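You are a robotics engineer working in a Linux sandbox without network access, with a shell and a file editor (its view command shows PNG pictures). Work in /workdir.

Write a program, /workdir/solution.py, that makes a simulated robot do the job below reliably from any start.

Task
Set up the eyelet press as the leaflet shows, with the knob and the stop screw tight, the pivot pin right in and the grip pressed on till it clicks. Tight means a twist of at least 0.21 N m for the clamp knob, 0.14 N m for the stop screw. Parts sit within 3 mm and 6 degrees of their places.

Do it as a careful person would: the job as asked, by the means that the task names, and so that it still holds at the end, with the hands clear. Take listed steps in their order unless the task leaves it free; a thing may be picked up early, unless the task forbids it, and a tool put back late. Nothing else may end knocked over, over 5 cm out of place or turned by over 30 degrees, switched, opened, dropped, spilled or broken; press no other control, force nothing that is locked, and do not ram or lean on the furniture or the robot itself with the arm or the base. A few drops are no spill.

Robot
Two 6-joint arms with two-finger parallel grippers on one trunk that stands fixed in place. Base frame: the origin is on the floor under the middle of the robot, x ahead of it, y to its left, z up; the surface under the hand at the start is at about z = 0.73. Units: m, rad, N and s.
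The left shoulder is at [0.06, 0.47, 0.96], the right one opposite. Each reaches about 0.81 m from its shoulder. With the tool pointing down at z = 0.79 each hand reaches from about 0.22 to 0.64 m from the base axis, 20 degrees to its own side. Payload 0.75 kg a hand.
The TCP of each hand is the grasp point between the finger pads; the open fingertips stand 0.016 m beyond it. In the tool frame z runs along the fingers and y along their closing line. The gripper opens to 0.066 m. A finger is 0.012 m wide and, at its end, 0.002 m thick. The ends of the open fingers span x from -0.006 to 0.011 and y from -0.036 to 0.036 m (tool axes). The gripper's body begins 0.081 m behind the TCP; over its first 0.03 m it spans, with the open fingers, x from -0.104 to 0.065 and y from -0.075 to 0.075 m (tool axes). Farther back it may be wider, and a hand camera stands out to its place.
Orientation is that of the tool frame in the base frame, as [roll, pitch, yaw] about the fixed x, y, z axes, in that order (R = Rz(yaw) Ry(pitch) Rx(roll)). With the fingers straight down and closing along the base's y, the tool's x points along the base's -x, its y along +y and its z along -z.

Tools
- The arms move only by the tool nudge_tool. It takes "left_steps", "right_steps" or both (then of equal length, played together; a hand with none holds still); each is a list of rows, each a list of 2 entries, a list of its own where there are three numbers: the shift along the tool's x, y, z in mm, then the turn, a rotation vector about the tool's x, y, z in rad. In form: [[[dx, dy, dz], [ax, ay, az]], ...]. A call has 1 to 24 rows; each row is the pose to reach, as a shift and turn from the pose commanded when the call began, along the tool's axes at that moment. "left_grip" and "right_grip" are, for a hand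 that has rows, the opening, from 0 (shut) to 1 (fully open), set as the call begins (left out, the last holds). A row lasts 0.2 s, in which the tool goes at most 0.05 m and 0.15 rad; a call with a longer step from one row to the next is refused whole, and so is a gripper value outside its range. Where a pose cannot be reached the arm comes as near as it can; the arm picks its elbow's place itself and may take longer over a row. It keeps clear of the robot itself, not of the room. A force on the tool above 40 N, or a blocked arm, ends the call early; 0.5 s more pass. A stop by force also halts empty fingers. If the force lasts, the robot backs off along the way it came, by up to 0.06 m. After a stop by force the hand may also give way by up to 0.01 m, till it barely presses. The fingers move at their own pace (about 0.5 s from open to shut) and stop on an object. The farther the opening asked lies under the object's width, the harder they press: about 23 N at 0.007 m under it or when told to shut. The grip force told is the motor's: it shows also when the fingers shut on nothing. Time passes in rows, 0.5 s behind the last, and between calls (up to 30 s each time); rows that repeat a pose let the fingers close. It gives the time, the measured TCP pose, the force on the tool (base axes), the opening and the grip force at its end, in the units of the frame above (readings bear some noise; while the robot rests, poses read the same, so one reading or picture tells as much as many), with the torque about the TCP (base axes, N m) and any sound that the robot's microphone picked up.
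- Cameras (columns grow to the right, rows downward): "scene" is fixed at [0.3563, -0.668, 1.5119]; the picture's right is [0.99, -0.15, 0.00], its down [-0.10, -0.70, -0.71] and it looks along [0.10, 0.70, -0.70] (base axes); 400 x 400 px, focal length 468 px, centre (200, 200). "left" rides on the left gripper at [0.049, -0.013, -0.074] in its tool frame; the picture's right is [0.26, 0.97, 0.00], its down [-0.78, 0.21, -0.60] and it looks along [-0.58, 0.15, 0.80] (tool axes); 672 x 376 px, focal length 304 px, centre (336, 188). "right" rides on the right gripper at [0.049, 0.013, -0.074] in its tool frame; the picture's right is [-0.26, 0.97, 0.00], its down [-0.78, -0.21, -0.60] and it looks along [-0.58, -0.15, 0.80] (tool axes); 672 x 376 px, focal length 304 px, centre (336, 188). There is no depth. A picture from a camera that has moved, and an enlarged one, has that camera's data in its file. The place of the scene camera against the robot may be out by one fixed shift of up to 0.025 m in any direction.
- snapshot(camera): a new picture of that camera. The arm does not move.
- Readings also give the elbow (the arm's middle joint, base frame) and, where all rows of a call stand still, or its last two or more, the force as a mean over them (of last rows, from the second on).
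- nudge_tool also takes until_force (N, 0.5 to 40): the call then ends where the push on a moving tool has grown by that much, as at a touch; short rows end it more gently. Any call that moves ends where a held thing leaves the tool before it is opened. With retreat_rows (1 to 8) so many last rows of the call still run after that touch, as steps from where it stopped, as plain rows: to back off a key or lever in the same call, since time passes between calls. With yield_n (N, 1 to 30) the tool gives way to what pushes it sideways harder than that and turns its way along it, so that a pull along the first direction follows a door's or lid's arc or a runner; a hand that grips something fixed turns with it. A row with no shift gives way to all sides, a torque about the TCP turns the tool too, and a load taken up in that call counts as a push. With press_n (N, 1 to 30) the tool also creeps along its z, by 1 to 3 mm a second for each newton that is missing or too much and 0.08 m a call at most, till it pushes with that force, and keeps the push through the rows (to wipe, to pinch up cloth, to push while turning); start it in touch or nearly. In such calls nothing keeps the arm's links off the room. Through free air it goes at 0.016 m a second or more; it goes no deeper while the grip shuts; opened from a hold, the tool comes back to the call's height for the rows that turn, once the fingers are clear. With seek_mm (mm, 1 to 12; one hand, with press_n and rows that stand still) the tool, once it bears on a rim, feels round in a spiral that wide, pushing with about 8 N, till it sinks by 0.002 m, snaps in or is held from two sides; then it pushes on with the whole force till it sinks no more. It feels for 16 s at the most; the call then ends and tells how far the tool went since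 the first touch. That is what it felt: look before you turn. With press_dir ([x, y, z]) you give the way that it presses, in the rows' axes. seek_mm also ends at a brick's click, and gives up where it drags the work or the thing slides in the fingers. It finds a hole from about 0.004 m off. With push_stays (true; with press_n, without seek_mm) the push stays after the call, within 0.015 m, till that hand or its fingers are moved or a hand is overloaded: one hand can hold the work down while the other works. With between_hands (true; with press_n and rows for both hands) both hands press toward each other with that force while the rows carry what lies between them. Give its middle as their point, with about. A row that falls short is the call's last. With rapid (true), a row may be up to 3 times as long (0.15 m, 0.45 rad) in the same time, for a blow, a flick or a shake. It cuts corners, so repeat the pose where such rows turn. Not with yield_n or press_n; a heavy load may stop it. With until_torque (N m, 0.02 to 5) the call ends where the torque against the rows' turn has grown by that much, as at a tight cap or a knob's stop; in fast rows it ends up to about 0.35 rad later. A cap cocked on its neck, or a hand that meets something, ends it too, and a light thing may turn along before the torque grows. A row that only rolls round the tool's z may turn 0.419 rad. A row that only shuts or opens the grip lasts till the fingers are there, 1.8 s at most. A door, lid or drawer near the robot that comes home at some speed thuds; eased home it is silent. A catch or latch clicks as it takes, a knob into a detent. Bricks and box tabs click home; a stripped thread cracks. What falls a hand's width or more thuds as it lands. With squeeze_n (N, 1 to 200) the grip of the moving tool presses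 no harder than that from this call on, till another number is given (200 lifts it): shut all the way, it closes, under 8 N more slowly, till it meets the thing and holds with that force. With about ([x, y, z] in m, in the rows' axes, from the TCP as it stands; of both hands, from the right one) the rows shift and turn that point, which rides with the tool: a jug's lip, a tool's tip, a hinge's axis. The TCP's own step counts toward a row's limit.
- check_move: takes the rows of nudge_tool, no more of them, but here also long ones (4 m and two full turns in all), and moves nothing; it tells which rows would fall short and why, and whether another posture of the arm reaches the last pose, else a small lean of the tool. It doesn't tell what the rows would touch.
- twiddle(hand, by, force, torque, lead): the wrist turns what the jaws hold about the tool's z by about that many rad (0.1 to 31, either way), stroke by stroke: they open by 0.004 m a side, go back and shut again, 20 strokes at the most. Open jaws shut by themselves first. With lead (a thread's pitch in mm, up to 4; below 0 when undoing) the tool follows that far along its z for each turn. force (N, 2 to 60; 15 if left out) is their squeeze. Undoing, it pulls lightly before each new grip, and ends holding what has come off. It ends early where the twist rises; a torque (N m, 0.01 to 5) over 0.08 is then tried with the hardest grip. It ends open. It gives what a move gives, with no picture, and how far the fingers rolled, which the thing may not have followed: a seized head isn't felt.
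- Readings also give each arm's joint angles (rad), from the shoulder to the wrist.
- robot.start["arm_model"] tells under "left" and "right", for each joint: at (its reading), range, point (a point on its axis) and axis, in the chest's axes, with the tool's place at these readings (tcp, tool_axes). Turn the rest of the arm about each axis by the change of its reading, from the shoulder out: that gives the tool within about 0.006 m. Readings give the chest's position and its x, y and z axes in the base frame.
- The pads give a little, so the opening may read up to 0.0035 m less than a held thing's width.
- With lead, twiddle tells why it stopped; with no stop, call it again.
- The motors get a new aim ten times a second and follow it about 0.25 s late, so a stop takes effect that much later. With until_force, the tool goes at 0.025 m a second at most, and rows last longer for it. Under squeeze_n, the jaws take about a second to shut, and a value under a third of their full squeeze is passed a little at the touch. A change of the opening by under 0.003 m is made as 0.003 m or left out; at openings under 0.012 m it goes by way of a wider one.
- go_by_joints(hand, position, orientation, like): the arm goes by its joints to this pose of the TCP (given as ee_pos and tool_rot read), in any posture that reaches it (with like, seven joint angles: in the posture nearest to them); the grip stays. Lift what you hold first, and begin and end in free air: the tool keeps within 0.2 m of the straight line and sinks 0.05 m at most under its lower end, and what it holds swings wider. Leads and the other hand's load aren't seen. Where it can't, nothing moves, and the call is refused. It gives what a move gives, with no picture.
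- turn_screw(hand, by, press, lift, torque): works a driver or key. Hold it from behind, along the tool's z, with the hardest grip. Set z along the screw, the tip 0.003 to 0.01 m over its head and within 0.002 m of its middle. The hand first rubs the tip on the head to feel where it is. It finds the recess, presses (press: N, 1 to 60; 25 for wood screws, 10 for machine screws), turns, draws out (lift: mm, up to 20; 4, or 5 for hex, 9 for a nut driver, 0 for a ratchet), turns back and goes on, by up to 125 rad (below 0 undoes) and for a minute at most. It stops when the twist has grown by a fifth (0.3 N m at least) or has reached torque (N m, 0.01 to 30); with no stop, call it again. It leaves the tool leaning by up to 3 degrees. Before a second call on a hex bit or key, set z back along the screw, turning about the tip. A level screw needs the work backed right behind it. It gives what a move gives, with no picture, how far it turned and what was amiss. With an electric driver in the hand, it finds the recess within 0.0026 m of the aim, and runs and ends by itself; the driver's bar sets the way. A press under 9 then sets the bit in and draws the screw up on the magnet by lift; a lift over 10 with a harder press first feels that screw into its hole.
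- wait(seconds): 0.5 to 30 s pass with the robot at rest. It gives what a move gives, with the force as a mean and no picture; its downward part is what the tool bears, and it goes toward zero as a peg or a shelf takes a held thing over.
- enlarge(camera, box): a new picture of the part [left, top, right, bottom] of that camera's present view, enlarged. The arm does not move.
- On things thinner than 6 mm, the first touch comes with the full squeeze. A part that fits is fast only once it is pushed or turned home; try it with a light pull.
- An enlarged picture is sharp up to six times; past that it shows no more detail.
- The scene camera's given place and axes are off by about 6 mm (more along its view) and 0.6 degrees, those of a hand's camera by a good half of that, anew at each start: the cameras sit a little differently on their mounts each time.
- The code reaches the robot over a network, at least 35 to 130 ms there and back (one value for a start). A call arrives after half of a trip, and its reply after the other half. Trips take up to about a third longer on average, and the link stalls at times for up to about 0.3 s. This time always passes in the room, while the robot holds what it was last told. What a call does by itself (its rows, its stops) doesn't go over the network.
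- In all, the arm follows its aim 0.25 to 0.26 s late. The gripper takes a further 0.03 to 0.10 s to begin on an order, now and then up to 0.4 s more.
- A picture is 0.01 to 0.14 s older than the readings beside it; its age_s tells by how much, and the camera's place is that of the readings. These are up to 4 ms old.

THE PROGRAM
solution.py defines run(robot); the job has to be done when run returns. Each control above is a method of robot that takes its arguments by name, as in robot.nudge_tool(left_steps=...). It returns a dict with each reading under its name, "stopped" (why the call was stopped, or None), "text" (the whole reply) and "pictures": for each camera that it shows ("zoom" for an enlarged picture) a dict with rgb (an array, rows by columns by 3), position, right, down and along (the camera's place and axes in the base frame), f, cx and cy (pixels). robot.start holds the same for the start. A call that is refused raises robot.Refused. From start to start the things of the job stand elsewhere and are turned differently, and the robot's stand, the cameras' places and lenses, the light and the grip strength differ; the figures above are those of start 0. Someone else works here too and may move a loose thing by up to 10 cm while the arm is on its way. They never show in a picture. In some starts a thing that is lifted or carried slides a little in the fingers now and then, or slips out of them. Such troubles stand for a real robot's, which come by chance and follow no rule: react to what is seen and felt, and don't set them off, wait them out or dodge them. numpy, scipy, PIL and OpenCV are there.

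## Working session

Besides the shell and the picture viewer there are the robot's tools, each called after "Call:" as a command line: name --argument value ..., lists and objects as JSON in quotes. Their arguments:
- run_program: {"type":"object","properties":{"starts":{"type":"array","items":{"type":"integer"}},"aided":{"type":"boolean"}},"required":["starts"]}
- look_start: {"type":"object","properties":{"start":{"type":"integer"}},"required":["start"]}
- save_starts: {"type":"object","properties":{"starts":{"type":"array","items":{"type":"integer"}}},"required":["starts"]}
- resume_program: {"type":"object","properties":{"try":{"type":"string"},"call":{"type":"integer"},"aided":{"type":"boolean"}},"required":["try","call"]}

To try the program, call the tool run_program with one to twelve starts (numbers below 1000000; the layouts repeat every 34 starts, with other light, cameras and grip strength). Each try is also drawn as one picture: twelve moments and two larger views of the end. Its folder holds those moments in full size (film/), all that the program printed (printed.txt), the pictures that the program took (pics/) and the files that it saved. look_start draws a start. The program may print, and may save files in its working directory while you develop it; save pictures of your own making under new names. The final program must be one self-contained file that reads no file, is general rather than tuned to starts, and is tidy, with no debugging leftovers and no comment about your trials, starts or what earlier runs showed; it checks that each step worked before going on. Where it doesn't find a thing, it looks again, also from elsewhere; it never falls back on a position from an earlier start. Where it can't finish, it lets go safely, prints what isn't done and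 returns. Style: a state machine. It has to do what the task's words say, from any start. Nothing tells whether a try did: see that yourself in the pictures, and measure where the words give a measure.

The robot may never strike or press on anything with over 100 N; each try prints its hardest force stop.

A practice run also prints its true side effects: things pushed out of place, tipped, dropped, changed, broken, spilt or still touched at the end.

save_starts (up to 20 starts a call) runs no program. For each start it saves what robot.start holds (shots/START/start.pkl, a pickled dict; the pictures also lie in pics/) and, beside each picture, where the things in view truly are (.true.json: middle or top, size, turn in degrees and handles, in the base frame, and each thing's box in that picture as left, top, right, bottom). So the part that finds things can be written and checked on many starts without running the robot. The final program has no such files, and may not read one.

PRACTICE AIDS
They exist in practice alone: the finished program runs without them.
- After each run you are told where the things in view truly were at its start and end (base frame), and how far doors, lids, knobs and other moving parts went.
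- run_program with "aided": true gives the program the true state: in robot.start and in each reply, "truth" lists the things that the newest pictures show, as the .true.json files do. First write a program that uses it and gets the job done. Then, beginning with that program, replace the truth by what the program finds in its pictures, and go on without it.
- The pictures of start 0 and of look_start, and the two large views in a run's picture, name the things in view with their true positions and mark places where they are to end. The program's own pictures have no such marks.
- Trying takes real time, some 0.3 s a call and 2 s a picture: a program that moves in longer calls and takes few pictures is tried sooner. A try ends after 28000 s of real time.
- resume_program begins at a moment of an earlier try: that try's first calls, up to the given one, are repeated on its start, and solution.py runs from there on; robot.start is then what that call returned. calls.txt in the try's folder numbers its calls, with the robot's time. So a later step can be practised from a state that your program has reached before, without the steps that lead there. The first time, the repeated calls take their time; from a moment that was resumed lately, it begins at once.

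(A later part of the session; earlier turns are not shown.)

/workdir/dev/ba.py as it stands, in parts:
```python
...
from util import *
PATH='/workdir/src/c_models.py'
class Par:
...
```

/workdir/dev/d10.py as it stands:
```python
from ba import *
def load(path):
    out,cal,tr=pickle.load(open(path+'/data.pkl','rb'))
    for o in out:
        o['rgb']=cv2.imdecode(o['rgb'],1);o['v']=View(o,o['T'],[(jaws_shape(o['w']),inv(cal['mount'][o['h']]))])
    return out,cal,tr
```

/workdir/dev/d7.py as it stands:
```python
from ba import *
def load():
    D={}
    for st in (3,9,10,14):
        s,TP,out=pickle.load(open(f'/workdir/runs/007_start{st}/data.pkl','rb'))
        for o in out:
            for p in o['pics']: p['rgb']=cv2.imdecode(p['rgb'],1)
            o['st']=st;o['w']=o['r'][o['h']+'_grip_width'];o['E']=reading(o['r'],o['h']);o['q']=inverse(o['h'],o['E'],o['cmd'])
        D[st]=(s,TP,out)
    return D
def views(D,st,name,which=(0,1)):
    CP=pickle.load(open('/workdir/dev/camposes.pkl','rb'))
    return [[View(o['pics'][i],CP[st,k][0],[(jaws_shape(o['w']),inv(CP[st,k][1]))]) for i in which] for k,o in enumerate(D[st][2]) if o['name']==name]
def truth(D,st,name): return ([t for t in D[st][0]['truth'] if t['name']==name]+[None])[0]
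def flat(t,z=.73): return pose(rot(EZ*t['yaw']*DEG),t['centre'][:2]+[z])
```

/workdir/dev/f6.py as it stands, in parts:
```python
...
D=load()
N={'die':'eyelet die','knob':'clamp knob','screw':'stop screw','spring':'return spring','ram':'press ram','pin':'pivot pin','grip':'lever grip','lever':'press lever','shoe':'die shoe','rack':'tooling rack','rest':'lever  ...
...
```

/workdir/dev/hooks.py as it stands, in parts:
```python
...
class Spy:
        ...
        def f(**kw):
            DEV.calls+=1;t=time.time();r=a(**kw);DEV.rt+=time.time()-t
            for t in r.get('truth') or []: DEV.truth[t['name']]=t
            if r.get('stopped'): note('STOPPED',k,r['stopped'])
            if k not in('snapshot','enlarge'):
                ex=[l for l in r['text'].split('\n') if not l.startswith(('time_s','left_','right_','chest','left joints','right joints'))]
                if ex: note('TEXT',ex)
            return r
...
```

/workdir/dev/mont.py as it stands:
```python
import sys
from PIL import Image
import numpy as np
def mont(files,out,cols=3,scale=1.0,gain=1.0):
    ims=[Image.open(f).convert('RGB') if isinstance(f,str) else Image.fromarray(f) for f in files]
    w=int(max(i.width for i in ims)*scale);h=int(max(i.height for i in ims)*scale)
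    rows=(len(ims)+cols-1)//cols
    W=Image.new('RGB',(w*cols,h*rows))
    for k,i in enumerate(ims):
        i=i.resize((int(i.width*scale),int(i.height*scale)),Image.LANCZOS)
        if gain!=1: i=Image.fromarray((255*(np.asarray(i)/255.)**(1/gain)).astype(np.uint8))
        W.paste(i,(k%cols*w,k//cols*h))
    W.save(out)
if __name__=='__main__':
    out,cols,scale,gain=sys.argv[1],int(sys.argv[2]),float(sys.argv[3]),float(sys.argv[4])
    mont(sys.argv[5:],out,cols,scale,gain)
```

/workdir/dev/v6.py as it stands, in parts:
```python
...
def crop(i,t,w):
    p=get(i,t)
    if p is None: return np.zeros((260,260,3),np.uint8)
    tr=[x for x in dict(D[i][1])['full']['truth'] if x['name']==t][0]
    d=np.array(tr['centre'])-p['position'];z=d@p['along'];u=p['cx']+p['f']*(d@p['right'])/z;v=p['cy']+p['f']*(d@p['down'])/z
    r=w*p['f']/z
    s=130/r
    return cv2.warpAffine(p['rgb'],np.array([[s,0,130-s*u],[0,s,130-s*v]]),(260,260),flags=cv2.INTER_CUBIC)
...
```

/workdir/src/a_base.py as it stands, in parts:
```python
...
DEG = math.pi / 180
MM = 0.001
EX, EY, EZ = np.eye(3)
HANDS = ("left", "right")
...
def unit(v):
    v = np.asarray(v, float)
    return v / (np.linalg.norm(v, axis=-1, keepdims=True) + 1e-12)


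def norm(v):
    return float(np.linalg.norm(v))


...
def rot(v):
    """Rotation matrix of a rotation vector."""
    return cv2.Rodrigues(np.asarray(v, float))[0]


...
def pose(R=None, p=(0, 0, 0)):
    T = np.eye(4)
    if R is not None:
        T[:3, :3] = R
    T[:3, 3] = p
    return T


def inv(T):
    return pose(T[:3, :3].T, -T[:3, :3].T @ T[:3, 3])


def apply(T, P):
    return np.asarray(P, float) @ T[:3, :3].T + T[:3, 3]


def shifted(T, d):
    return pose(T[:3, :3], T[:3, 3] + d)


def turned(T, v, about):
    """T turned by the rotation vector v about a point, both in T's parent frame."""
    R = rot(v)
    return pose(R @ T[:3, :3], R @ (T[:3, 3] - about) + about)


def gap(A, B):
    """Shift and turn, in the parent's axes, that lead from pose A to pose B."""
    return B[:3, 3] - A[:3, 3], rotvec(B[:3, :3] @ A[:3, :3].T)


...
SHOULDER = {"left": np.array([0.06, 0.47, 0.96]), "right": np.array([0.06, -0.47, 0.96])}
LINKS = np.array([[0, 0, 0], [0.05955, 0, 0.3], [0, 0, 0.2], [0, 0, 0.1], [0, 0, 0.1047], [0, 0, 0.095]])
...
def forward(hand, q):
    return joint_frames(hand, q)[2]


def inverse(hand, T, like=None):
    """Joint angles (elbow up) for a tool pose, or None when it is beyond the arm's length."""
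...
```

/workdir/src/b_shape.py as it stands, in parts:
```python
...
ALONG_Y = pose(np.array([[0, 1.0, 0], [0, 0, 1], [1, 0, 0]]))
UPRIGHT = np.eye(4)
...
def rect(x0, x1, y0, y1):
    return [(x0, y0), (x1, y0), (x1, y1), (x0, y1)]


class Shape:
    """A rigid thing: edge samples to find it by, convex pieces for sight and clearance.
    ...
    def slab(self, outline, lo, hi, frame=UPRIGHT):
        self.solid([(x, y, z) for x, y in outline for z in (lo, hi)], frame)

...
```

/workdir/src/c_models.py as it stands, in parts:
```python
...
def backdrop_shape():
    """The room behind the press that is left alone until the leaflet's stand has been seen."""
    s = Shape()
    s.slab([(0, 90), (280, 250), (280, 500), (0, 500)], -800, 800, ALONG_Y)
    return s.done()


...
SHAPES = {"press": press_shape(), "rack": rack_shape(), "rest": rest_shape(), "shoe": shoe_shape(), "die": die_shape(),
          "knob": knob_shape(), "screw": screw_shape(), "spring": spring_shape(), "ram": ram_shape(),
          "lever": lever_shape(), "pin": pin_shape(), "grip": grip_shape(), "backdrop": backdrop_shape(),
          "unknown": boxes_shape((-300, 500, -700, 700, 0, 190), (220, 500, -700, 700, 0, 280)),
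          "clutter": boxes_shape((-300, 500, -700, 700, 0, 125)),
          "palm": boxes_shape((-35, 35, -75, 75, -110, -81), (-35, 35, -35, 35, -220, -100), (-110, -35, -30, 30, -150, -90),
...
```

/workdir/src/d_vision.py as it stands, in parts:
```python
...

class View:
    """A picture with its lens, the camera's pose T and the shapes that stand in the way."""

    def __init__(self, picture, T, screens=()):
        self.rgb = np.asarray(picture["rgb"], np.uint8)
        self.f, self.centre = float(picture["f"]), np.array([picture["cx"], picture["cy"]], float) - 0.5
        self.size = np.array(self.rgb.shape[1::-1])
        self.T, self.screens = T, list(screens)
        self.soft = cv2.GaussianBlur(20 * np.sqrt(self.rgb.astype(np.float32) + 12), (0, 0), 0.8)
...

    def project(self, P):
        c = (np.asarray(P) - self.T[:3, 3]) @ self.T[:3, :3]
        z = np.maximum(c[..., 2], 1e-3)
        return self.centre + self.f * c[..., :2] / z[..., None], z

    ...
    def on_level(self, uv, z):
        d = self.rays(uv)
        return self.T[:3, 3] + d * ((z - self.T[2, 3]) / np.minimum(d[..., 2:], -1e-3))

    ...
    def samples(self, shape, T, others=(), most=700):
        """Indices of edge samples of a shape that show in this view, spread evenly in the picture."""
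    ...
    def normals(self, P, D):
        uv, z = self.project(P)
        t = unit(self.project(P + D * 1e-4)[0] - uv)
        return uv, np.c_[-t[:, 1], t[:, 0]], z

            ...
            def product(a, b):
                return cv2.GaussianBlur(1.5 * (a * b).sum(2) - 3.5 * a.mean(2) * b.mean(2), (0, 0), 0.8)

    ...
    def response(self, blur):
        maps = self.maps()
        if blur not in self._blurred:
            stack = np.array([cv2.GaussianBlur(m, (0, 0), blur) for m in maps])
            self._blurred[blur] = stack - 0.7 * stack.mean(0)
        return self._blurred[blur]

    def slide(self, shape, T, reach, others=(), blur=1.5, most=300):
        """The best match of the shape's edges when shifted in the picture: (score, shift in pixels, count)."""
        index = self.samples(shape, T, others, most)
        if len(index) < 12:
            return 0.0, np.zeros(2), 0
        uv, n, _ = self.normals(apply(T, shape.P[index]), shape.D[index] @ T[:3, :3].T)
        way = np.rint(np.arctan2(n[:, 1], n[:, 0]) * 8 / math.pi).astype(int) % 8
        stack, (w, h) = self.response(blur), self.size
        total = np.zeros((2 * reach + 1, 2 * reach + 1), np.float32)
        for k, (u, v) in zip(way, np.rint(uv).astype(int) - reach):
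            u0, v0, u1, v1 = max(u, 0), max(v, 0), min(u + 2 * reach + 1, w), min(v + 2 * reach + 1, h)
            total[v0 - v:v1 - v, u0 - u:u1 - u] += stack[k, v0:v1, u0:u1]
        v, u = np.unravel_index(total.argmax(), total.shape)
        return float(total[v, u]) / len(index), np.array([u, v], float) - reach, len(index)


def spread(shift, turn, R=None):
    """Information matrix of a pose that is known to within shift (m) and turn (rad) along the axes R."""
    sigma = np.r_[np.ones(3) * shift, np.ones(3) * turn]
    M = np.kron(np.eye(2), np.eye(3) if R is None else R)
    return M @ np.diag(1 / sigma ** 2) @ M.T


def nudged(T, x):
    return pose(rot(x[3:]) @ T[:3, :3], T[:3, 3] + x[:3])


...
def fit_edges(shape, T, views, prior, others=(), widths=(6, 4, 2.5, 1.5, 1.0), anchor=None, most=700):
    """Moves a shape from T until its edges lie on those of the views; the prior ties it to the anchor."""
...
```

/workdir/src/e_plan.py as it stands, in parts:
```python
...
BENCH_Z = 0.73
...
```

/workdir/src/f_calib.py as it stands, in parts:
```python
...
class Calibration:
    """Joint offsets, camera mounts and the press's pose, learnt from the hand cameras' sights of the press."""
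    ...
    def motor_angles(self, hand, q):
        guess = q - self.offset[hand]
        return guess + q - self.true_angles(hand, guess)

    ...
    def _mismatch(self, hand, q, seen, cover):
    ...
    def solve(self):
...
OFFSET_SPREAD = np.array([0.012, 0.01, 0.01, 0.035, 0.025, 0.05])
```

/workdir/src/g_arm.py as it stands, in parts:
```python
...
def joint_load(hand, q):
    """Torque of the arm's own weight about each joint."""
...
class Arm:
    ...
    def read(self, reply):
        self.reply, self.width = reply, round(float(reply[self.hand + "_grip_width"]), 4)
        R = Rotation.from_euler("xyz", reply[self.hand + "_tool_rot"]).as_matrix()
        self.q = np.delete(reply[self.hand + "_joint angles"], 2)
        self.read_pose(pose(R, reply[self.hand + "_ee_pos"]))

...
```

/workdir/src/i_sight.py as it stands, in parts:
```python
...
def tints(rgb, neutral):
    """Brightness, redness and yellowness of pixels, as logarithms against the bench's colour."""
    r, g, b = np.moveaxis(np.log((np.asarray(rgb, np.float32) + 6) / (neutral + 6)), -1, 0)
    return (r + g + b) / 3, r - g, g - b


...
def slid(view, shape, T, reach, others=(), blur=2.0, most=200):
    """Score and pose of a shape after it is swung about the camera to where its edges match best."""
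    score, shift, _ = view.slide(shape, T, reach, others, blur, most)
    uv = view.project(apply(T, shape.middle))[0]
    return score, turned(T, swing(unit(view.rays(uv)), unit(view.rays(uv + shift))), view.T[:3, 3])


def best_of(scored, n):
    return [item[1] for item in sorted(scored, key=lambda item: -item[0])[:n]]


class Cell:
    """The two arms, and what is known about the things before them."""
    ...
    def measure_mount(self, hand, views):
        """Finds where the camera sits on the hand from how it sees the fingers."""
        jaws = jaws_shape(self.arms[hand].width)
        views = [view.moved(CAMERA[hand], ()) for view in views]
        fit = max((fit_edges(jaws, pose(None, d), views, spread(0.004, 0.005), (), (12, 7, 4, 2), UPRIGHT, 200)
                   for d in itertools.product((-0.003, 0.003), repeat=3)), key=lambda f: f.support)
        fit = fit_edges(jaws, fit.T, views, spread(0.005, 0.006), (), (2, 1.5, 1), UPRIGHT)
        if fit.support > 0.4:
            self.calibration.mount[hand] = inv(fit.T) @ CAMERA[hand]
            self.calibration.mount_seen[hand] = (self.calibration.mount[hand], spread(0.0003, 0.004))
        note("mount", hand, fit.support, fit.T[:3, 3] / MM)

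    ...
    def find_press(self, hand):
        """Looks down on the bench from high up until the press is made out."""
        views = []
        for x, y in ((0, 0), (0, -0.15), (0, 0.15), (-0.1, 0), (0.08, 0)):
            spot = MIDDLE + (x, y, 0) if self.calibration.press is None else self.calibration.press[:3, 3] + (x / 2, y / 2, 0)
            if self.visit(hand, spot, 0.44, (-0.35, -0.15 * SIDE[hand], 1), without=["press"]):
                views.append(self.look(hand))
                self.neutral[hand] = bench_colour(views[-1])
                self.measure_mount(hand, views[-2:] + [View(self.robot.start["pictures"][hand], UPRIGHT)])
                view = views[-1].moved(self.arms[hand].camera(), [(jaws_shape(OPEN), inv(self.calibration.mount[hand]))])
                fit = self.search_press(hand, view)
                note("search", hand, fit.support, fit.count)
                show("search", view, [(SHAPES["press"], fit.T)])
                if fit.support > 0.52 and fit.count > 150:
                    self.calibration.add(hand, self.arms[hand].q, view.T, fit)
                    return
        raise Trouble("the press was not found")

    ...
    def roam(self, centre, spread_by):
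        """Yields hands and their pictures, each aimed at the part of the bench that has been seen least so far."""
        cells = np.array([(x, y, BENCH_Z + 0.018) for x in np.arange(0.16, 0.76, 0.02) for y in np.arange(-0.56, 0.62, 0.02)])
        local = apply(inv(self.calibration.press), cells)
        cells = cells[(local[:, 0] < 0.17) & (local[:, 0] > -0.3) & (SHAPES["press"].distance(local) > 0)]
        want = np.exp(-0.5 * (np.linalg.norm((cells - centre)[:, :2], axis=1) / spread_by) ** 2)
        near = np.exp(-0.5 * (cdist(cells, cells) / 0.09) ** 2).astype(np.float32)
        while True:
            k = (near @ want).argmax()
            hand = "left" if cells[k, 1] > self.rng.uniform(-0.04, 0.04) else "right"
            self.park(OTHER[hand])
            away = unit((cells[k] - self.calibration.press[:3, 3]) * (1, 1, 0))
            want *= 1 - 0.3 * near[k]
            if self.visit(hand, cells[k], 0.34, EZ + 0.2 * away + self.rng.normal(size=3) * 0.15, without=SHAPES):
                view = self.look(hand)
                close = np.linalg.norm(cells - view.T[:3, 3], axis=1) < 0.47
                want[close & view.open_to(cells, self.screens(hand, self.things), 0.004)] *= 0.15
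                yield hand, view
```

View /workdir/pics/m.png

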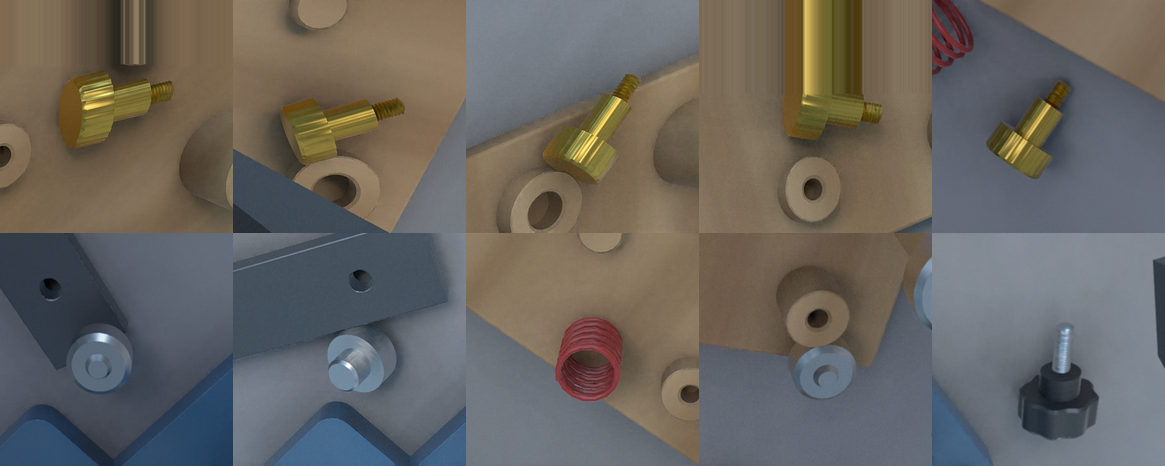

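```bash
cd /workdir
python3 - <<'E'
p='/workdir/src/i_sight.py';s=open(p).read()
s=s.replace('''        fit = max((fit_edges(jaws, pose(None, d), views, spread(0.004, 0.005), (), (12, 7, 4, 2), UPRIGHT, 200)
                   for d in itertools.product((-0.003, 0.003), repeat=3)), key=lambda f: f.support)
        fit = fit_edges(jaws, fit.T, views, spread(0.005, 0.006), (), (2, 1.5, 1), UPRIGHT)
        if fit.support > 0.4:''','''        starts = [pose(None, d) for d in itertools.product(np.arange(-10, 11, 2) * MM, repeat=3)]
        starts = best_of([(views[-1].match(jaws, T, blur=4), T) for T in starts], 8)
        fit = max((fit_edges(jaws, T, views[-2:], spread(0.008, 0.005), (), (7, 4, 2), UPRIGHT, 200) for T in starts),
                  key=lambda f: f.support)
        fit = fit_edges(jaws, fit.T, views, spread(0.008, 0.006), (), (2, 1.5, 1), UPRIGHT)
        if fit.support > 0.45:''')
s=s.replace("self.measure_mount(hand, views[-2:] + [View(self.robot.start[\"pictures\"][hand], UPRIGHT)])","self.measure_mount(hand, views[-2:])")
s=s.replace("(local[:, 0] < 0.17) & (local[:, 0] > -0.3) & (SHAPES","on_workplace(local) & (SHAPES")
s=s.replace('''def best_of(''','''def on_workplace(P):
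    """Which points, in the press's frame, lie on the stretch of bench that belongs to this job."""
    return (P[..., 0] > -0.31) & (P[..., 0] < 0.19) & (np.abs(P[..., 1]) < 0.5)


def best_of(''')
open(p,'w').write(s)
p='/workdir/src/c_models.py';s=open(p).read()
s=s.replace('''    """The room behind the press that is left alone until the leaflet's stand has been seen."""
    s = Shape()
    s.slab([(0, 90), (280, 250), (280, 500), (0, 500)], -800, 800, ALONG_Y)
''','''    """The room that is left alone: the leaflet and the wall behind the press, and the workplaces to its sides."""
    s = Shape()
    s.slab([(0, 130), (275, 255), (275, 600), (0, 600)], -1200, 1200, ALONG_Y)
    s.slab(rect(380, 600, -1200, 1200), 0, 1000)
    s.slab(rect(-320, 300, 500, 1200), 0, 70)
    s.slab(rect(-320, 300, -1200, -440), 0, 70)
''')
open(p,'w').write(s)
p='/workdir/src/d_vision.py';s=open(p).read()
s=s.replace('''    def project(self, P):''','''    def crop(self, point, radius, density):
        """The part within radius of a point, resampled to so many pixels a metre."""
        uv, depth = self.project(point)
        low = np.clip(uv - radius * self.f / depth, 0, self.size - 24).astype(int)
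        high = np.clip(uv + radius * self.f / depth, low + 24, self.size).astype(int)
        scale = min(density * depth / self.f, 2.0)
        rgb = cv2.resize(self.rgb[low[1]:high[1], low[0]:high[0]], None, fx=scale, fy=scale,
                         interpolation=cv2.INTER_AREA if scale < 1 else cv2.INTER_CUBIC)
        cx, cy = (self.centre + 0.5 - low) * scale
        return View({"rgb": rgb, "f": self.f * scale, "cx": cx, "cy": cy}, self.T, self.screens)

    def cover(self, items, grow=0):
        """Mask of the pixels that shapes cover."""
        mask = np.zeros(self.size[::-1], np.uint8)
        for shape, T in items:
            for piece in shape.pieces:
                uv = np.clip(self.project(apply(T, piece))[0], -3e4, 3e4)
                cv2.fillConvexPoly(mask, cv2.convexHull(np.rint(uv).astype(np.int32)), 1)
        return cv2.dilate(mask, np.ones((2 * grow + 1, 2 * grow + 1), np.uint8)) > 0

    def fingers(self, grow=4):
        return self.cover([(shape, self.T @ T) for shape, T in self.screens], grow)

    def project(self, P):''')
s=s.replace('''    def slide(self, shape''','''    def match(self, shape, T, blur):
        """A quick score of how well a shape's edges lie on the picture's, whatever may hide them."""
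        uv, n, _ = self.normals(apply(T, shape.P[::3]), shape.D[::3] @ T[:3, :3].T)
        keep = self.inside(uv)
        u, v = np.rint(uv[keep]).astype(int).T
        return float(self.response(blur)[compass(n[keep]), v, u].sum())

    def slide(self, shape''').replace('''        way = np.rint(np.arctan2(n[:, 1], n[:, 0]) * 8 / math.pi).astype(int) % 8
''','').replace("zip(way, np.rint","zip(compass(n), np.rint").replace('''class View:''','''def compass(n):
    return np.rint(np.arctan2(n[:, 1], n[:, 0]) * 8 / math.pi).astype(int) % 8


class View:''')
open(p,'w').write(s)
E
cat > dev/f7.py <<'E'
from util import *
import util
util.note=lambda *a:print('%.2f'%a[2],np.round(a[3]).astype(int),end=' ')
class R: pass
t=time.time()
for i in range(20):
    r=R();r.start=pickle.load(open(f'shots/{i}/start.pkl','rb'));c=Cell(r)
    for h in HANDS: c.measure_mount(h,[View(r.start['pictures'][h],UPRIGHT)])
print(time.time()-t)
E
python3 dev/f7.py
cat > src/j_find.py <<'E'


# ----------------------------------------------------------- finding things

# How each thing may rest: the tilt of its z from the vertical, its turns about that z, and the step of heading to try.
RESTS = {"rack": [(0, (0,), 5)], "rest": [(0, (0,), 5)], "shoe": [(0, (0,), 7.5), (90, (90,), 7.5)],
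         "die": [(0, (0,), 360), (158, (0,), 45), (90, (0,), 20), (62, (0,), 20)],
         "knob": [(90, (0,), 12), (180, (0,), 360), (69, (0,), 15), (0, (0,), 360)],
         "screw": [(90, (0,), 12), (180, (0,), 360), (70, (0,), 15), (0, (0,), 360)],
         "spring": [(0, (0,), 45), (90, (0, 90, 180, 270), 15)],
         "ram": [(86, (0,), 7.5), (180, (0,), 360)], "pin": [(85, (0,), 12), (180, (0,), 360)],
         "grip": [(90, (0,), 10), (0, (0,), 360)], "lever": [(90, (0, 90), 5)]}
# The least and most brightness, redness and yellowness of each thing.
STEEL, BLACK = ((-0.9, 0.9), (-0.22, 0.25), (-0.22, 0.4)), ((-3, -0.1), (-0.25, 0.2), (-0.25, 0.25))
WOOD = ((-0.9, 0.7), (0.12, 0.5), (0.15, 0.6))
TINTS = {"rack": WOOD, "rest": WOOD, "shoe": ((-3, 0.2),) + BLACK[1:], "die": STEEL, "knob": BLACK, "ram": STEEL,
         "screw": ((-2, 1), (0.05, 0.6), (0.55, 3)), "spring": ((-2, 0.6), (0.3, 3), (-0.4, 0.35)),
         "pin": ((-2, 1), (0.5, 3), (0.4, 3)), "grip": BLACK, "lever": STEEL}


def lowest(name, T):
    return apply(T, np.vstack(SHAPES[name].pieces))[:, 2].min()


def middle(name, T):
    return apply(T, SHAPES[name].middle)


def laid(name, R, spot):
    """The pose of a thing that is turned by R and rests on the bench with its middle over a spot."""
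    T = pose(R, np.r_[spot[:2], 0] - R @ SHAPES[name].middle)
    return shifted(T, EZ * (BENCH_Z - lowest(name, T)))


def rest_turns(name):
    return [rot(EZ * yaw * DEG) @ rot(EY * tilt * DEG) @ rot(EZ * spin * DEG)
            for tilt, spins, step in RESTS[name] for spin in spins for yaw in np.arange(0, 360, step)]


def tinted(name, rgb, neutral):
    """Mask of the pixels that have a thing's colour."""
    return np.all([(t > low) & (t < high) for t, (low, high) in zip(tints(rgb, neutral), TINTS[name])], axis=0)


def colour_share(name, T, view, neutral):
    inside = view.cover([(SHAPES[name], T)]) & ~view.fingers()
    return float(tinted(name, view.rgb[inside], neutral).mean()) if inside.any() else 0.0


def merit(fit):
    return fit.support * min(1, fit.count / 120) ** 0.5


def looseness(name, T, shift, turn):
    """What is known of a thing's pose; the spring's coil shows its turn, but nothing else fixes that."""
    return spread(shift, (turn, turn, 0.6 if name == "spring" else turn), T[:3, :3])


def recognise(name, view, uv, reach, others, turns=None):
    """The best fit of a thing that rests, any way up, within reach (m) of where a pixel points."""
    shape, spot = SHAPES[name], view.on_level(uv, BENCH_Z + 0.015)
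    density = np.clip(42 / shape.radius, 600, 2200)
    rough = view.crop(spot, shape.radius + reach + 0.01, density)
    pixels = int(reach * rough.f / rough.project(spot)[1])
    lift = EZ * (0 if name in BOARDS else 0.004)
    guesses = [slid(rough, shape, shifted(laid(name, R, spot), lift), pixels, others, 1.6, 100) for R in turns or rest_turns(name)]
    tilt = 0.02 if name in BOARDS else 0.003 / shape.radius
    fits = []
    for T in best_of(guesses, 6):
        T = fit_edges(shape, T, [rough], looseness(name, T, 0.012, tilt), others, (4, 3, 2, 1.2), most=200).T
        fits.append(fit_edges(shape, T, [view], looseness(name, T, 0.008, tilt), others, (3, 2, 1.3), most=400))
    return max(fits, key=lambda fit: merit(fit) * fit.count ** 0.1)


def oddities(view, known, press):
    """Pixels round which a picture shows edges of all directions that no known thing explains, the clearest first."""
    small = [(shape, T) for shape, T in known if shape not in (SHAPES["rack"], SHAPES["rest"], SHAPES["press"], SHAPES["shoe"])]
    explained = (view.fingers(5) | view.cover(small, 3)).astype(np.uint8)
    for shape, T in known:
        if len(shape.P):
            for u, v in np.rint(view.project(apply(T, shape.P[view.samples(shape, T, most=3000)]))[0]).astype(int):
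                cv2.circle(explained, (u, v), 3, 1, -1)
    maps = np.array([cv2.GaussianBlur(m * m * (1 - explained), (0, 0), 6) for m in view.maps()])
    odd = np.sqrt(maps[:4] * maps[4:]).sum(0)
    v, u = np.nonzero((odd >= cv2.dilate(odd, np.ones((19, 19), np.uint8))) & (odd > 0.012))
    uv = np.c_[u, v][np.argsort(-odd[v, u])].astype(float)
    spots = view.on_level(uv, BENCH_Z + 0.015)
    return uv[on_workplace(apply(inv(press), spots)) & (np.linalg.norm(spots - view.T[:3, 3], axis=1) < 0.52)]
E
sed -i 's/^OTHER = .*/&\nBOARDS = ("rack", "rest")/' src/a_base.py
cat > dev/f8.py <<'E'
from d10 import *
from d7 import flat
from f6 import N
ims=[]
for st in (2,4,5,6,7,8,11,12,15,19):
    out,cal,tr=load(f'runs/011_start{st}');s=str(st)
    known=[(SHAPES['press'],cal['press'])]+[(SHAPES[k],flat(tr[N[k]])) for k in BOARDS]
    for o in out:
        v=o['v']
        for k in('die','knob','screw','spring'):
            if o['tag']==N[k]:
                c=np.array(tr[N[k]]['centre']);t=time.time();f=recognise(k,v,v.project(c+(.006,-.004,0))[0],.018,known[:1])
                e=norm(v.project(middle(k,f.T))[0]-v.project(c)[0])*v.project(c)[1]/v.f*1000
                s+=' | %s %.2f c%.1f e%.0f d%.0f t%.0f/%d'%(k[:3],merit(f),colour_share(k,f.T,v,o['neutral']),e,(v.project(middle(k,f.T))[1]-v.project(c)[1])*1000,math.acos(f.T[2,2])/DEG,tr[N[k]]['tilt'])
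    print(s)
E
time python3 dev/f8.py
```

```text
0.71 [ 0 -2  2] 0.75 [0 0 4] 0.79 [-2 -3  5] 0.78 [-3 -1  3] 0.80 [-3  3  7] 0.80 [ 2  2 -1] 0.79 [ 2 -2 -1] 0.78 [ 1  1 -6] 0.78 [-3 -1 -1] 0.74 [ 0  1 -3] 0.79 [ 3 -4 -5] 0.74 [ 3  3 -2] 0.80 [-4  0  3] 0.74 [ 2  2 -5] 0.80 [ 2 -2 -1] 0.77 [-1  1  0] 0.75 [ 8 -4 -4] 0.78 [ 3  1 -4] 0.74 [ 5 -5 -1] 0.81 [ 4 -5 -1] 0.71 [-5  1  4] 0.75 [ 2  1 -4] 0.75 [-7 -1 -4] 0.82 [ 6  2 -1] 0.80 [-1 -4 -5] 0.80 [-1 -2 -2] 0.80 [ 3 -2 -8] 0.78 [ 1  2 -7] 0.81 [-1 -1  2] 0.80 [-3  0  4] 0.79 [ 1 -4 -2] 0.80 [-2  0  8] 0.81 [-5  3  6] 0.82 [ 1  0 -5] 0.81 [-2  0  6] 0.81 [-5 -1  5] 0.82 [-1 -2  1] 0.79 [ 4  1 -9] 0.80 [ 3 -1  2] 0.79 [ 2 -1 -5] 8.137619972229004
2 | die 0.77 c1.0 e5 d-3 t0/0 | kno 0.62 c0.9 e5 d3 t92/90 | scr 0.65 c1.0 e5 d-4 t91/90 | die 0.72 c1.0 e5 d-2 t0/0 | spr 0.63 c0.8 e5 d-5 t0/0 | die 0.72 c1.0 e5 d-1 t0/0 | die 0.83 c0.6 e6 d-1 t0/0 | scr 0.70 c0.9 e7 d2 t90/90 | die 0.76 c1.0 e7 d-4 t0/0 | die 0.69 c1.0 e4 d-1 t1/0 | spr 0.61 c0.8 e4 d-6 t1/0
4 | die 0.81 c0.9 e6 d1 t0/0 | kno 0.71 c0.8 e7 d-0 t89/90 | die 0.80 c1.0 e7 d3 t0/0 | die 0.78 c0.9 e5 d1 t0/0 | kno 0.61 c0.8 e5 d3 t90/90 | scr 0.80 c0.9 e4 d-0 t69/70 | spr 0.77 c0.7 e5 d0 t90/90 | die 0.74 c1.0 e7 d1 t5/0 | kno 0.66 c0.9 e6 d2 t93/90 | die 0.80 c1.0 e6 d0 t0/0 | kno 0.76 c0.9 e6 d0 t90/90 | die 0.72 c0.9 e5 d1 t1/0 | scr 0.67 c0.9 e4 d1 t70/70 | spr 0.72 c0.7 e5 d-2 t90/90
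5 | die 0.87 c1.0 e3 d0 t0/0 | kno 0.65 c0.9 e2 d2 t92/90 | scr 0.75 c0.9 e2 d-2 t90/90 | spr 0.71 c0.8 e1 d-1 t0/0 | die 0.80 c0.9 e3 d-1 t0/0 | kno 0.58 c0.9 e2 d-2 t91/90 | scr 0.74 c1.0 e2 d2 t90/90 | die 0.70 c1.0 e4 d1 t0/0 | kno 0.74 c1.0 e3 d1 t90/90 | spr 0.69 c0.8 e2 d-1 t0/0 | die 0.76 c0.9 e3 d2 t0/0 | kno 0.56 c0.9 e2 d-2 t91/90 | scr 0.67 c1.0 e2 d4 t90/90 | spr 0.74 c0.8 e1 d-1 t0/0 | scr 0.67 c1.0 e2 d-3 t93/90 | kno 0.73 c1.0 e3 d0 t90/90 | spr 0.71 c0.8 e2 d-1 t0/0
6 | die 0.77 c1.0 e5 d1 t155/156 | kno 0.71 c0.9 e5 d3 t90/90 | die 0.79 c1.0 e4 d-1 t156/156 | scr 0.55 c0.2 e5 d2 t76/90 | spr 0.60 c0.9 e4 d-1 t1/0 | die 0.80 c1.0 e5 d-3 t152/156 | die 0.81 c0.9 e6 d1 t155/156 | kno 0.66 c0.9 e5 d2 t90/90 | scr 0.80 c0.8 e5 d4 t90/90 | die 0.70 c0.9 e4 d-1 t156/156 | spr 0.65 c0.9 e4 d-1 t0/0 | die 0.72 c1.0 e5 d2 t156/156 | scr 0.78 c0.8 e5 d1 t90/90 | die 0.73 c1.0 e5 d2 t156/156 | scr 0.85 c0.6 e5 d-2 t89/90
7 | kno 0.52 c0.9 e10 d7 t91/90 | die 0.75 c1.0 e10 d5 t0/0 | scr 0.67 c0.9 e7 d1 t91/90 | spr 0.63 c0.7 e9 d-3 t1/0 | kno 0.71 c0.7 e11 d1 t90/90 | scr 0.67 c0.9 e12 d1 t91/90 | spr 0.76 c0.8 e13 d-3 t0/0 | scr 0.52 c0.7 e12 d1 t91/90 | kno 0.64 c0.9 e11 d4 t90/90 | kno 0.65 c1.0 e11 d4 t90/90
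8 | die 0.67 c1.0 e8 d1 t8/0 | kno 0.59 c1.0 e7 d-1 t90/90 | die 0.69 c1.0 e9 d-2 t0/0 | kno 0.48 c0.9 e9 d-6 t90/90 | scr 0.64 c0.8 e4 d11 t4/180 | spr 0.64 c0.7 e8 d-12 t16/0 | kno 0.67 c1.0 e7 d1 t90/90 | die 0.74 c0.8 e5 d-5 t1/0 | kno 0.31 c0.9 e27 d16 t94/90 | scr 0.61 c0.9 e11 d-11 t179/180 | spr 0.60 c0.9 e10 d-6 t0/0 | kno 0.65 c1.0 e5 d-1 t88/90
11 | kno 0.61 c0.9 e9 d6 t90/90 | scr 0.74 c0.8 e6 d2 t91/90 | spr 0.61 c0.8 e3 d-14 t3/0 | die 0.65 c0.8 e5 d4 t0/0 | kno 0.59 c1.0 e6 d8 t90/90 | scr 0.67 c0.9 e4 d7 t89/90 | spr 0.66 c0.8 e3 d-0 t1/0 | kno 0.57 c0.9 e10 d3 t90/90 | scr 0.72 c0.9 e7 d5 t90/90 | spr 0.63 c0.9 e3 d-2 t1/0 | die 0.33 c0.4 e21 d-10 t88/0 | scr 0.73 c0.9 e7 d3 t89/90 | spr 0.70 c0.9 e4 d-3 t0/0
12 | kno 0.66 c0.9 e10 d2 t90/90 | scr 0.71 c1.0 e8 d2 t91/90 | scr 0.71 c0.9 e6 d-2 t90/90 | spr 0.65 c0.8 e8 d-5 t0/0 | die 0.76 c1.0 e9 d5 t0/0 | scr 0.52 c0.6 e8 d6 t91/90 | scr 0.77 c0.9 e6 d-2 t90/90 | scr 0.75 c1.0 e10 d-5 t89/90
15 | die 0.74 c1.0 e5 d1 t0/0 | kno 0.55 c0.8 e4 d1 t92/92 | scr 0.75 c0.8 e5 d0 t91/90 | spr 0.58 c0.8 e4 d-1 t0/0 | die 0.88 c0.4 e4 d-2 t1/0 | scr 0.65 c0.9 e4 d2 t91/90 | die 0.76 c0.9 e5 d0 t0/0 | scr 0.65 c0.9 e5 d1 t91/90 | spr 0.63 c0.8 e4 d-0 t1/0 | scr 0.72 c0.9 e2 d4 t89/90 | die 0.78 c1.0 e5 d0 t0/0 | scr 0.70 c0.8 e5 d3 t90/90 | die 0.76 c1.0 e4 d1 t7/0 | scr 0.65 c0.9 e4 d2 t90/90 | die 0.80 c1.0 e5 d2 t0/0 | scr 0.76 c0.9 e5 d-2 t86/90 | die 0.79 c1.0 e5 d1 t0/0 | kno 0.63 c0.9 e4 d3 t93/92 | scr 0.76 c0.9 e5 d-2 t86/90 | spr 0.59 c0.8 e5 d-2 t5/0
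19 | kno 0.59 c1.0 e7 d-1 t90/90 | scr 0.79 c0.9 e6 d1 t90/90 | die 0.69 c1.0 e6 d1 t6/0 | kno 0.64 c1.0 e2 d1 t90/90 | scr 0.67 c0.9 e1 d2 t91/90 | spr 0.61 c0.8 e1 d-8 t0/0 | die 0.75 c1.0 e3 d-0 t0/0 | kno 0.62 c1.0 e6 d-2 t90/90 | spr 0.71 c0.8 e5 d-1 t0/0 | spr 0.67 c0.8 e1 d-2 t0/0 | die 0.72 c1.0 e5 d1 t0/0 | kno 0.54 c0.9 e6 d2 t90/90 | die 0.70 c1.0 e6 d0 t0/0 | kno 0.62 c1.0 e7 d1 t89/90 | die 0.71 c1.0 e5 d-0 t0/0 | kno 0.56 c1.0 e6 d2 t90/90
real	0m27.225s
user	0m26.912s
sys	0m0.304s
```

```bash
cd /workdir && cat > dev/f9.py <<'E'
from d10 import *
from f6 import N
for st in (2,4,5,6,7,12,15,19):
    out,cal,tr=load(f'runs/011_start{st}');E={h:[] for h in HANDS}
    for o in out:
        v=o['v']
        for k in('die','screw'):
            if o['tag']==N[k]:
                c=np.array(tr[N[k]]['centre']);f=recognise(k,v,v.project(c)[0],.018,[]);E[o['h']].append((middle(k,f.T)-c)*1000)
    c=Calibration();vars(c).update(cal);p0=c.press[:3,3].copy()
    for _ in range(5): c.solve()
    R=np.array([c._mismatch(*s)[0]*1000 for s in c.sights])
    print(st,[np.median(e,0).round(1) for e in E.values() if e],(c.press[:3,3]-p0)*1000,[(c.offset[h]*1000).round() for h in HANDS],R.std(0).round(1))
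E
python3 dev/f9.py; python3 - <<'E'
import pickle
for i in (7,12,5):
    s=pickle.load(open(f'/workdir/shots/{i}/start.pkl','rb'));print(s['arm_model']['left']['point'][:2],s['arm_model']['right']['point'][:2],s['chest position'])
E
```

```text
2 [array([-4.1,  2.4, -0.2]), array([-2.7,  3.9,  0.5])] [0. 0. 0.] [array([ -0.,  -0.,   7., -14.,  24., -13.]), array([-20.,  -3.,  -2.,  66.,  23., -42.])] [0.4 0.4 0.4 2.2 1.7 2.6]
4 [array([-2.7, -5.1,  0.4])] [-0. -0.  0.] [array([  3.,  -2.,   4.,  23.,  -5., -60.]), array([-13.,   0.,   4.,  -3.,  36., -13.])] [0.4 0.4 0.4 1.2 1.3 1.9]
5 [array([ 2.4, -0.5,  0.6]), array([ 3.5,  0.6, -0.9])] [0. 0. 0.] [array([ 3.,  5., -5., -6., -2., -9.]), array([ 11.,  -1.,  -2., -28.,  -8.,  33.])] [0.3 0.4 0.5 1.8 1.8 1.5]
6 [array([5. , 0.2, 1. ]), array([ 4.7, -1.2,  1.9])] [-0.  0. -0.] [array([ -8.,  -2.,  -0.,  22., -18., -27.]), array([-16.,  -4.,   4.,  34., -21., -16.])] [0.3 0.3 0.5 1.6 1.6 2.3]
7 [array([10.9, -1.8,  0.6]), array([ 9.1, -6.2,  5.1])] [-0. -0. -0.] [array([-12.,  -7.,  -1.,  36., -42.,  83.]), array([-19.,   4.,  -7.,  35., -33.,  36.])] [0.5 0.4 0.8 2.5 3.6 2.7]
12 [array([2.2, 6.1, 0.1]), array([ 6.4,  6.6, -0.7])] [0. 0. 0.] [array([-24.,  -3.,   4.,  18.,  12., -21.]), array([-17.,  -3.,  -1.,  79., -48.,  11.])] [0.4 0.4 0.5 1.9 1.7 2.9]
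15 [array([ 4.5,  0.7, -0. ])] [-0. -0.  0.] [array([ -8.,   1.,   2.,   6., -21.,  12.]), array([  9.,   6.,  -5., -16., -38., -54.])] [0.4 0.4 0.4 1.5 1.6 1.6]
19 [array([ 1.8, -1.5, -1.8]), array([ 5.3, -0.9,  0.8])] [-0.  0.  0.] [array([-26.,  -3.,   4.,  60.,   3.,  11.]), array([-12.,  -2.,  -3.,  29.,  -5., -26.])] [0.3 0.4 0.5 2.4 1.6 3.1]
[[0.06, 0.47, -0.048], [0.06, 0.47, 0.0]] [[0.06, -0.47, -0.0481], [0.06, -0.47, 0.0]] [0.0, 0.0, 0.9599]
[[0.06, 0.47, -0.0481], [0.06, 0.47, 0.0]] [[0.06, -0.47, -0.048], [0.06, -0.47, 0.0]] [0.0, -0.0001, 0.9599]
[[0.06, 0.47, -0.0481], [0.06, 0.47, 0.0]] [[0.06, -0.47, -0.048], [0.06, -0.47, 0.0]] [-0.0, 0.0001, 0.96]
```

```bash
cd /workdir && cat > dev/f10.py <<'E'
from d10 import *
from f6 import N
import util
L0=LINKS.copy()
for st in (2,4,5,6,7,12,15,19):
    out,cal,tr=load(f'runs/011_start{st}');E=[]
    for o in out:
        v=o['v']
        for k in('die','screw'):
            if o['tag']==N[k]:
                c=np.array(tr[N[k]]['centre']);f=recognise(k,v,v.project(c)[0],.018,[]);h=o['h']
                C=Calibration();vars(C).update(cal)
                if merit(f)>.65:E.append((h,C.motor_angles(h,inverse(h,v.T@inv(cal['mount'][h]))),apply(inv(v.T),middle(k,f.T)),c))
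    S=cal['sights'];W=[np.linalg.cholesky(C._mismatch(*s)[3]).T for s in S];G=[joint_load(s[0],s[1]) for s in S];GE=[joint_load(e[0],e[1]) for e in E]
    line=str(st)
    for mode in ('off','flex','f','base','tilt','link','gain'):
        def cam(h,q,g,x):
            y=x[4+15*HANDS.index(h):];e=y[9:15];qq=q+y[:6]
            if mode=='flex': qq=qq+e*g*[0,.3,.6,5,5,0]
            if mode=='gain': qq=qq+e*(q-[1,.3,1.3,0,1.3,0])*2
            LINKS[:]=L0
            if mode=='link': LINKS[:,2]+=e*.6
            T=forward(h,qq);LINKS[:]=L0
            if mode=='base': T=shifted(T,e[:3])
            if mode=='tilt': T=turned(T,e[:3]*2,SHOULDER[h])
            return T@nudged(UPRIGHT,np.r_[0,0,0,y[6:9]])@cal['mount'][h],np.array([1,1,1+e[0]*4 if mode=='f' else 1])
        def res(x,use=1):
            P=nudged(cal['press'],np.r_[x[:3],0,0,x[3]]);r=[]
            for (h,q,seen,_),w,g in zip(S,W,G):
                T,sc=cam(h,q,g,x);r.append(w@np.concatenate(gap(T@pose(seen[:3,:3],seen[:3,3]*sc),P)))
            for (h,q,p,c),g in zip(E,GE):
                T,sc=cam(h,q,g,x);r.append(use*np.cross(unit(p*sc),apply(inv(T),c))/.001)
            pr=np.r_[OFFSET_SPREAD,[.004]*3,[.005]*6]
            return np.r_[np.concatenate(r),x/np.r_[1,1,.0005,1,pr,pr]]
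        o=least_squares(res,np.zeros(34),method='lm');line+=' %s %.0f'%(mode,o.cost*2)
        if mode=='off': line+=' (%.0f)'%(least_squares(res,np.zeros(34),method='lm',args=(0,)).cost*2)
        if mode in sys.argv: line+=str((o.x[13:19]*1000).round(1))+str((o.x[28:]*1000).round(1))
    print(line)
E
time python3 dev/f10.py flex base
```

```text
2 off 89 (30) flex 77[ 0.   1.1 -0.4 -2.3 -0.1  0. ][ 0.  -1.3 -1.  -0.8 -0.7  0. ] f 88 base 35[ 6.9 -0.2 -0.4  0.   0.   0. ][ 3.7 -4.  -0.8  0.   0.   0. ] tilt 58 link 70 gain 67
4 off 73 (18) flex 59[ 0.   1.3  1.3  0.3 -1.   0. ][ 0.  -1.  -4.2 -2.4  1.6  0. ] f 72 base 23[ 0.2  2.6 -0.1  0.   0.   0. ][5.7 3.1 0.  0.  0.  0. ] tilt 69 link 27 gain 53
5 off 31 (20) flex 27[ 0.   0.5 -0.4 -0.3 -1.2  0. ][ 0.  -0.2  0.2  0.7 -1.7  0. ] f 30 base 22[-1.8 -0.1 -0.6  0.   0.   0. ][-2.8 -0.2 -0.8  0.   0.   0. ] tilt 21 link 27 gain 26
6 off 55 (19) flex 47[ 0.   0.4  2.5  1.  -1.   0. ][ 0.   1.9  3.2  0.9 -1.8  0. ] f 50 base 17[-3.2  2.  -0.9  0.   0.   0. ][-2.6 -2.   0.2  0.   0.   0. ] tilt 52 link 26 gain 42
7 off 168 (40) flex 106[ 0.  -1.9  0.4  4.5 -5.   0. ][ 0.   3.4  2.3  1.6 -1.5  0. ] f 161 base 44[-9.8  1.9  0.2  0.   0.   0. ][-8.7 -4.1 -0.1  0.   0.   0. ] tilt 109 link 108 gain 106
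12 off 154 (39) flex 112[ 0.   2.1  0.2  0.7 -0.9  0. ][ 0.   5.9  6.6  3.8 -1.3  0. ] f 153 base 35[ 0.8 -0.4  0.3  0.   0.   0. ][-6.9 -6.1 -0.8  0.   0.   0. ] tilt 139 link 55 gain 90
15 off 59 (22) flex 53[ 0.   0.9  3.5  0.2 -1.2  0. ][ 0.  -0.5  1.6  0.4 -3.2  0. ] f 49 base 31[-3.3 -0.7  0.   0.   0.   0. ][-6.3  0.4 -1.4  0.   0.   0. ] tilt 47 link 49 gain 50
19 off 68 (35) flex 54[ 0.  -0.3  3.2  1.3  1.2  0. ][ 0.   2.5  1.4  1.5 -0.9  0. ] f 63 base 25[0.4 4.  0.6 0.  0.  0. ][-3.6 -1.3 -1.2  0.   0.   0. ] tilt 46 link 37 gain 45
real	0m44.501s
user	0m44.169s
sys	0m0.328s
```

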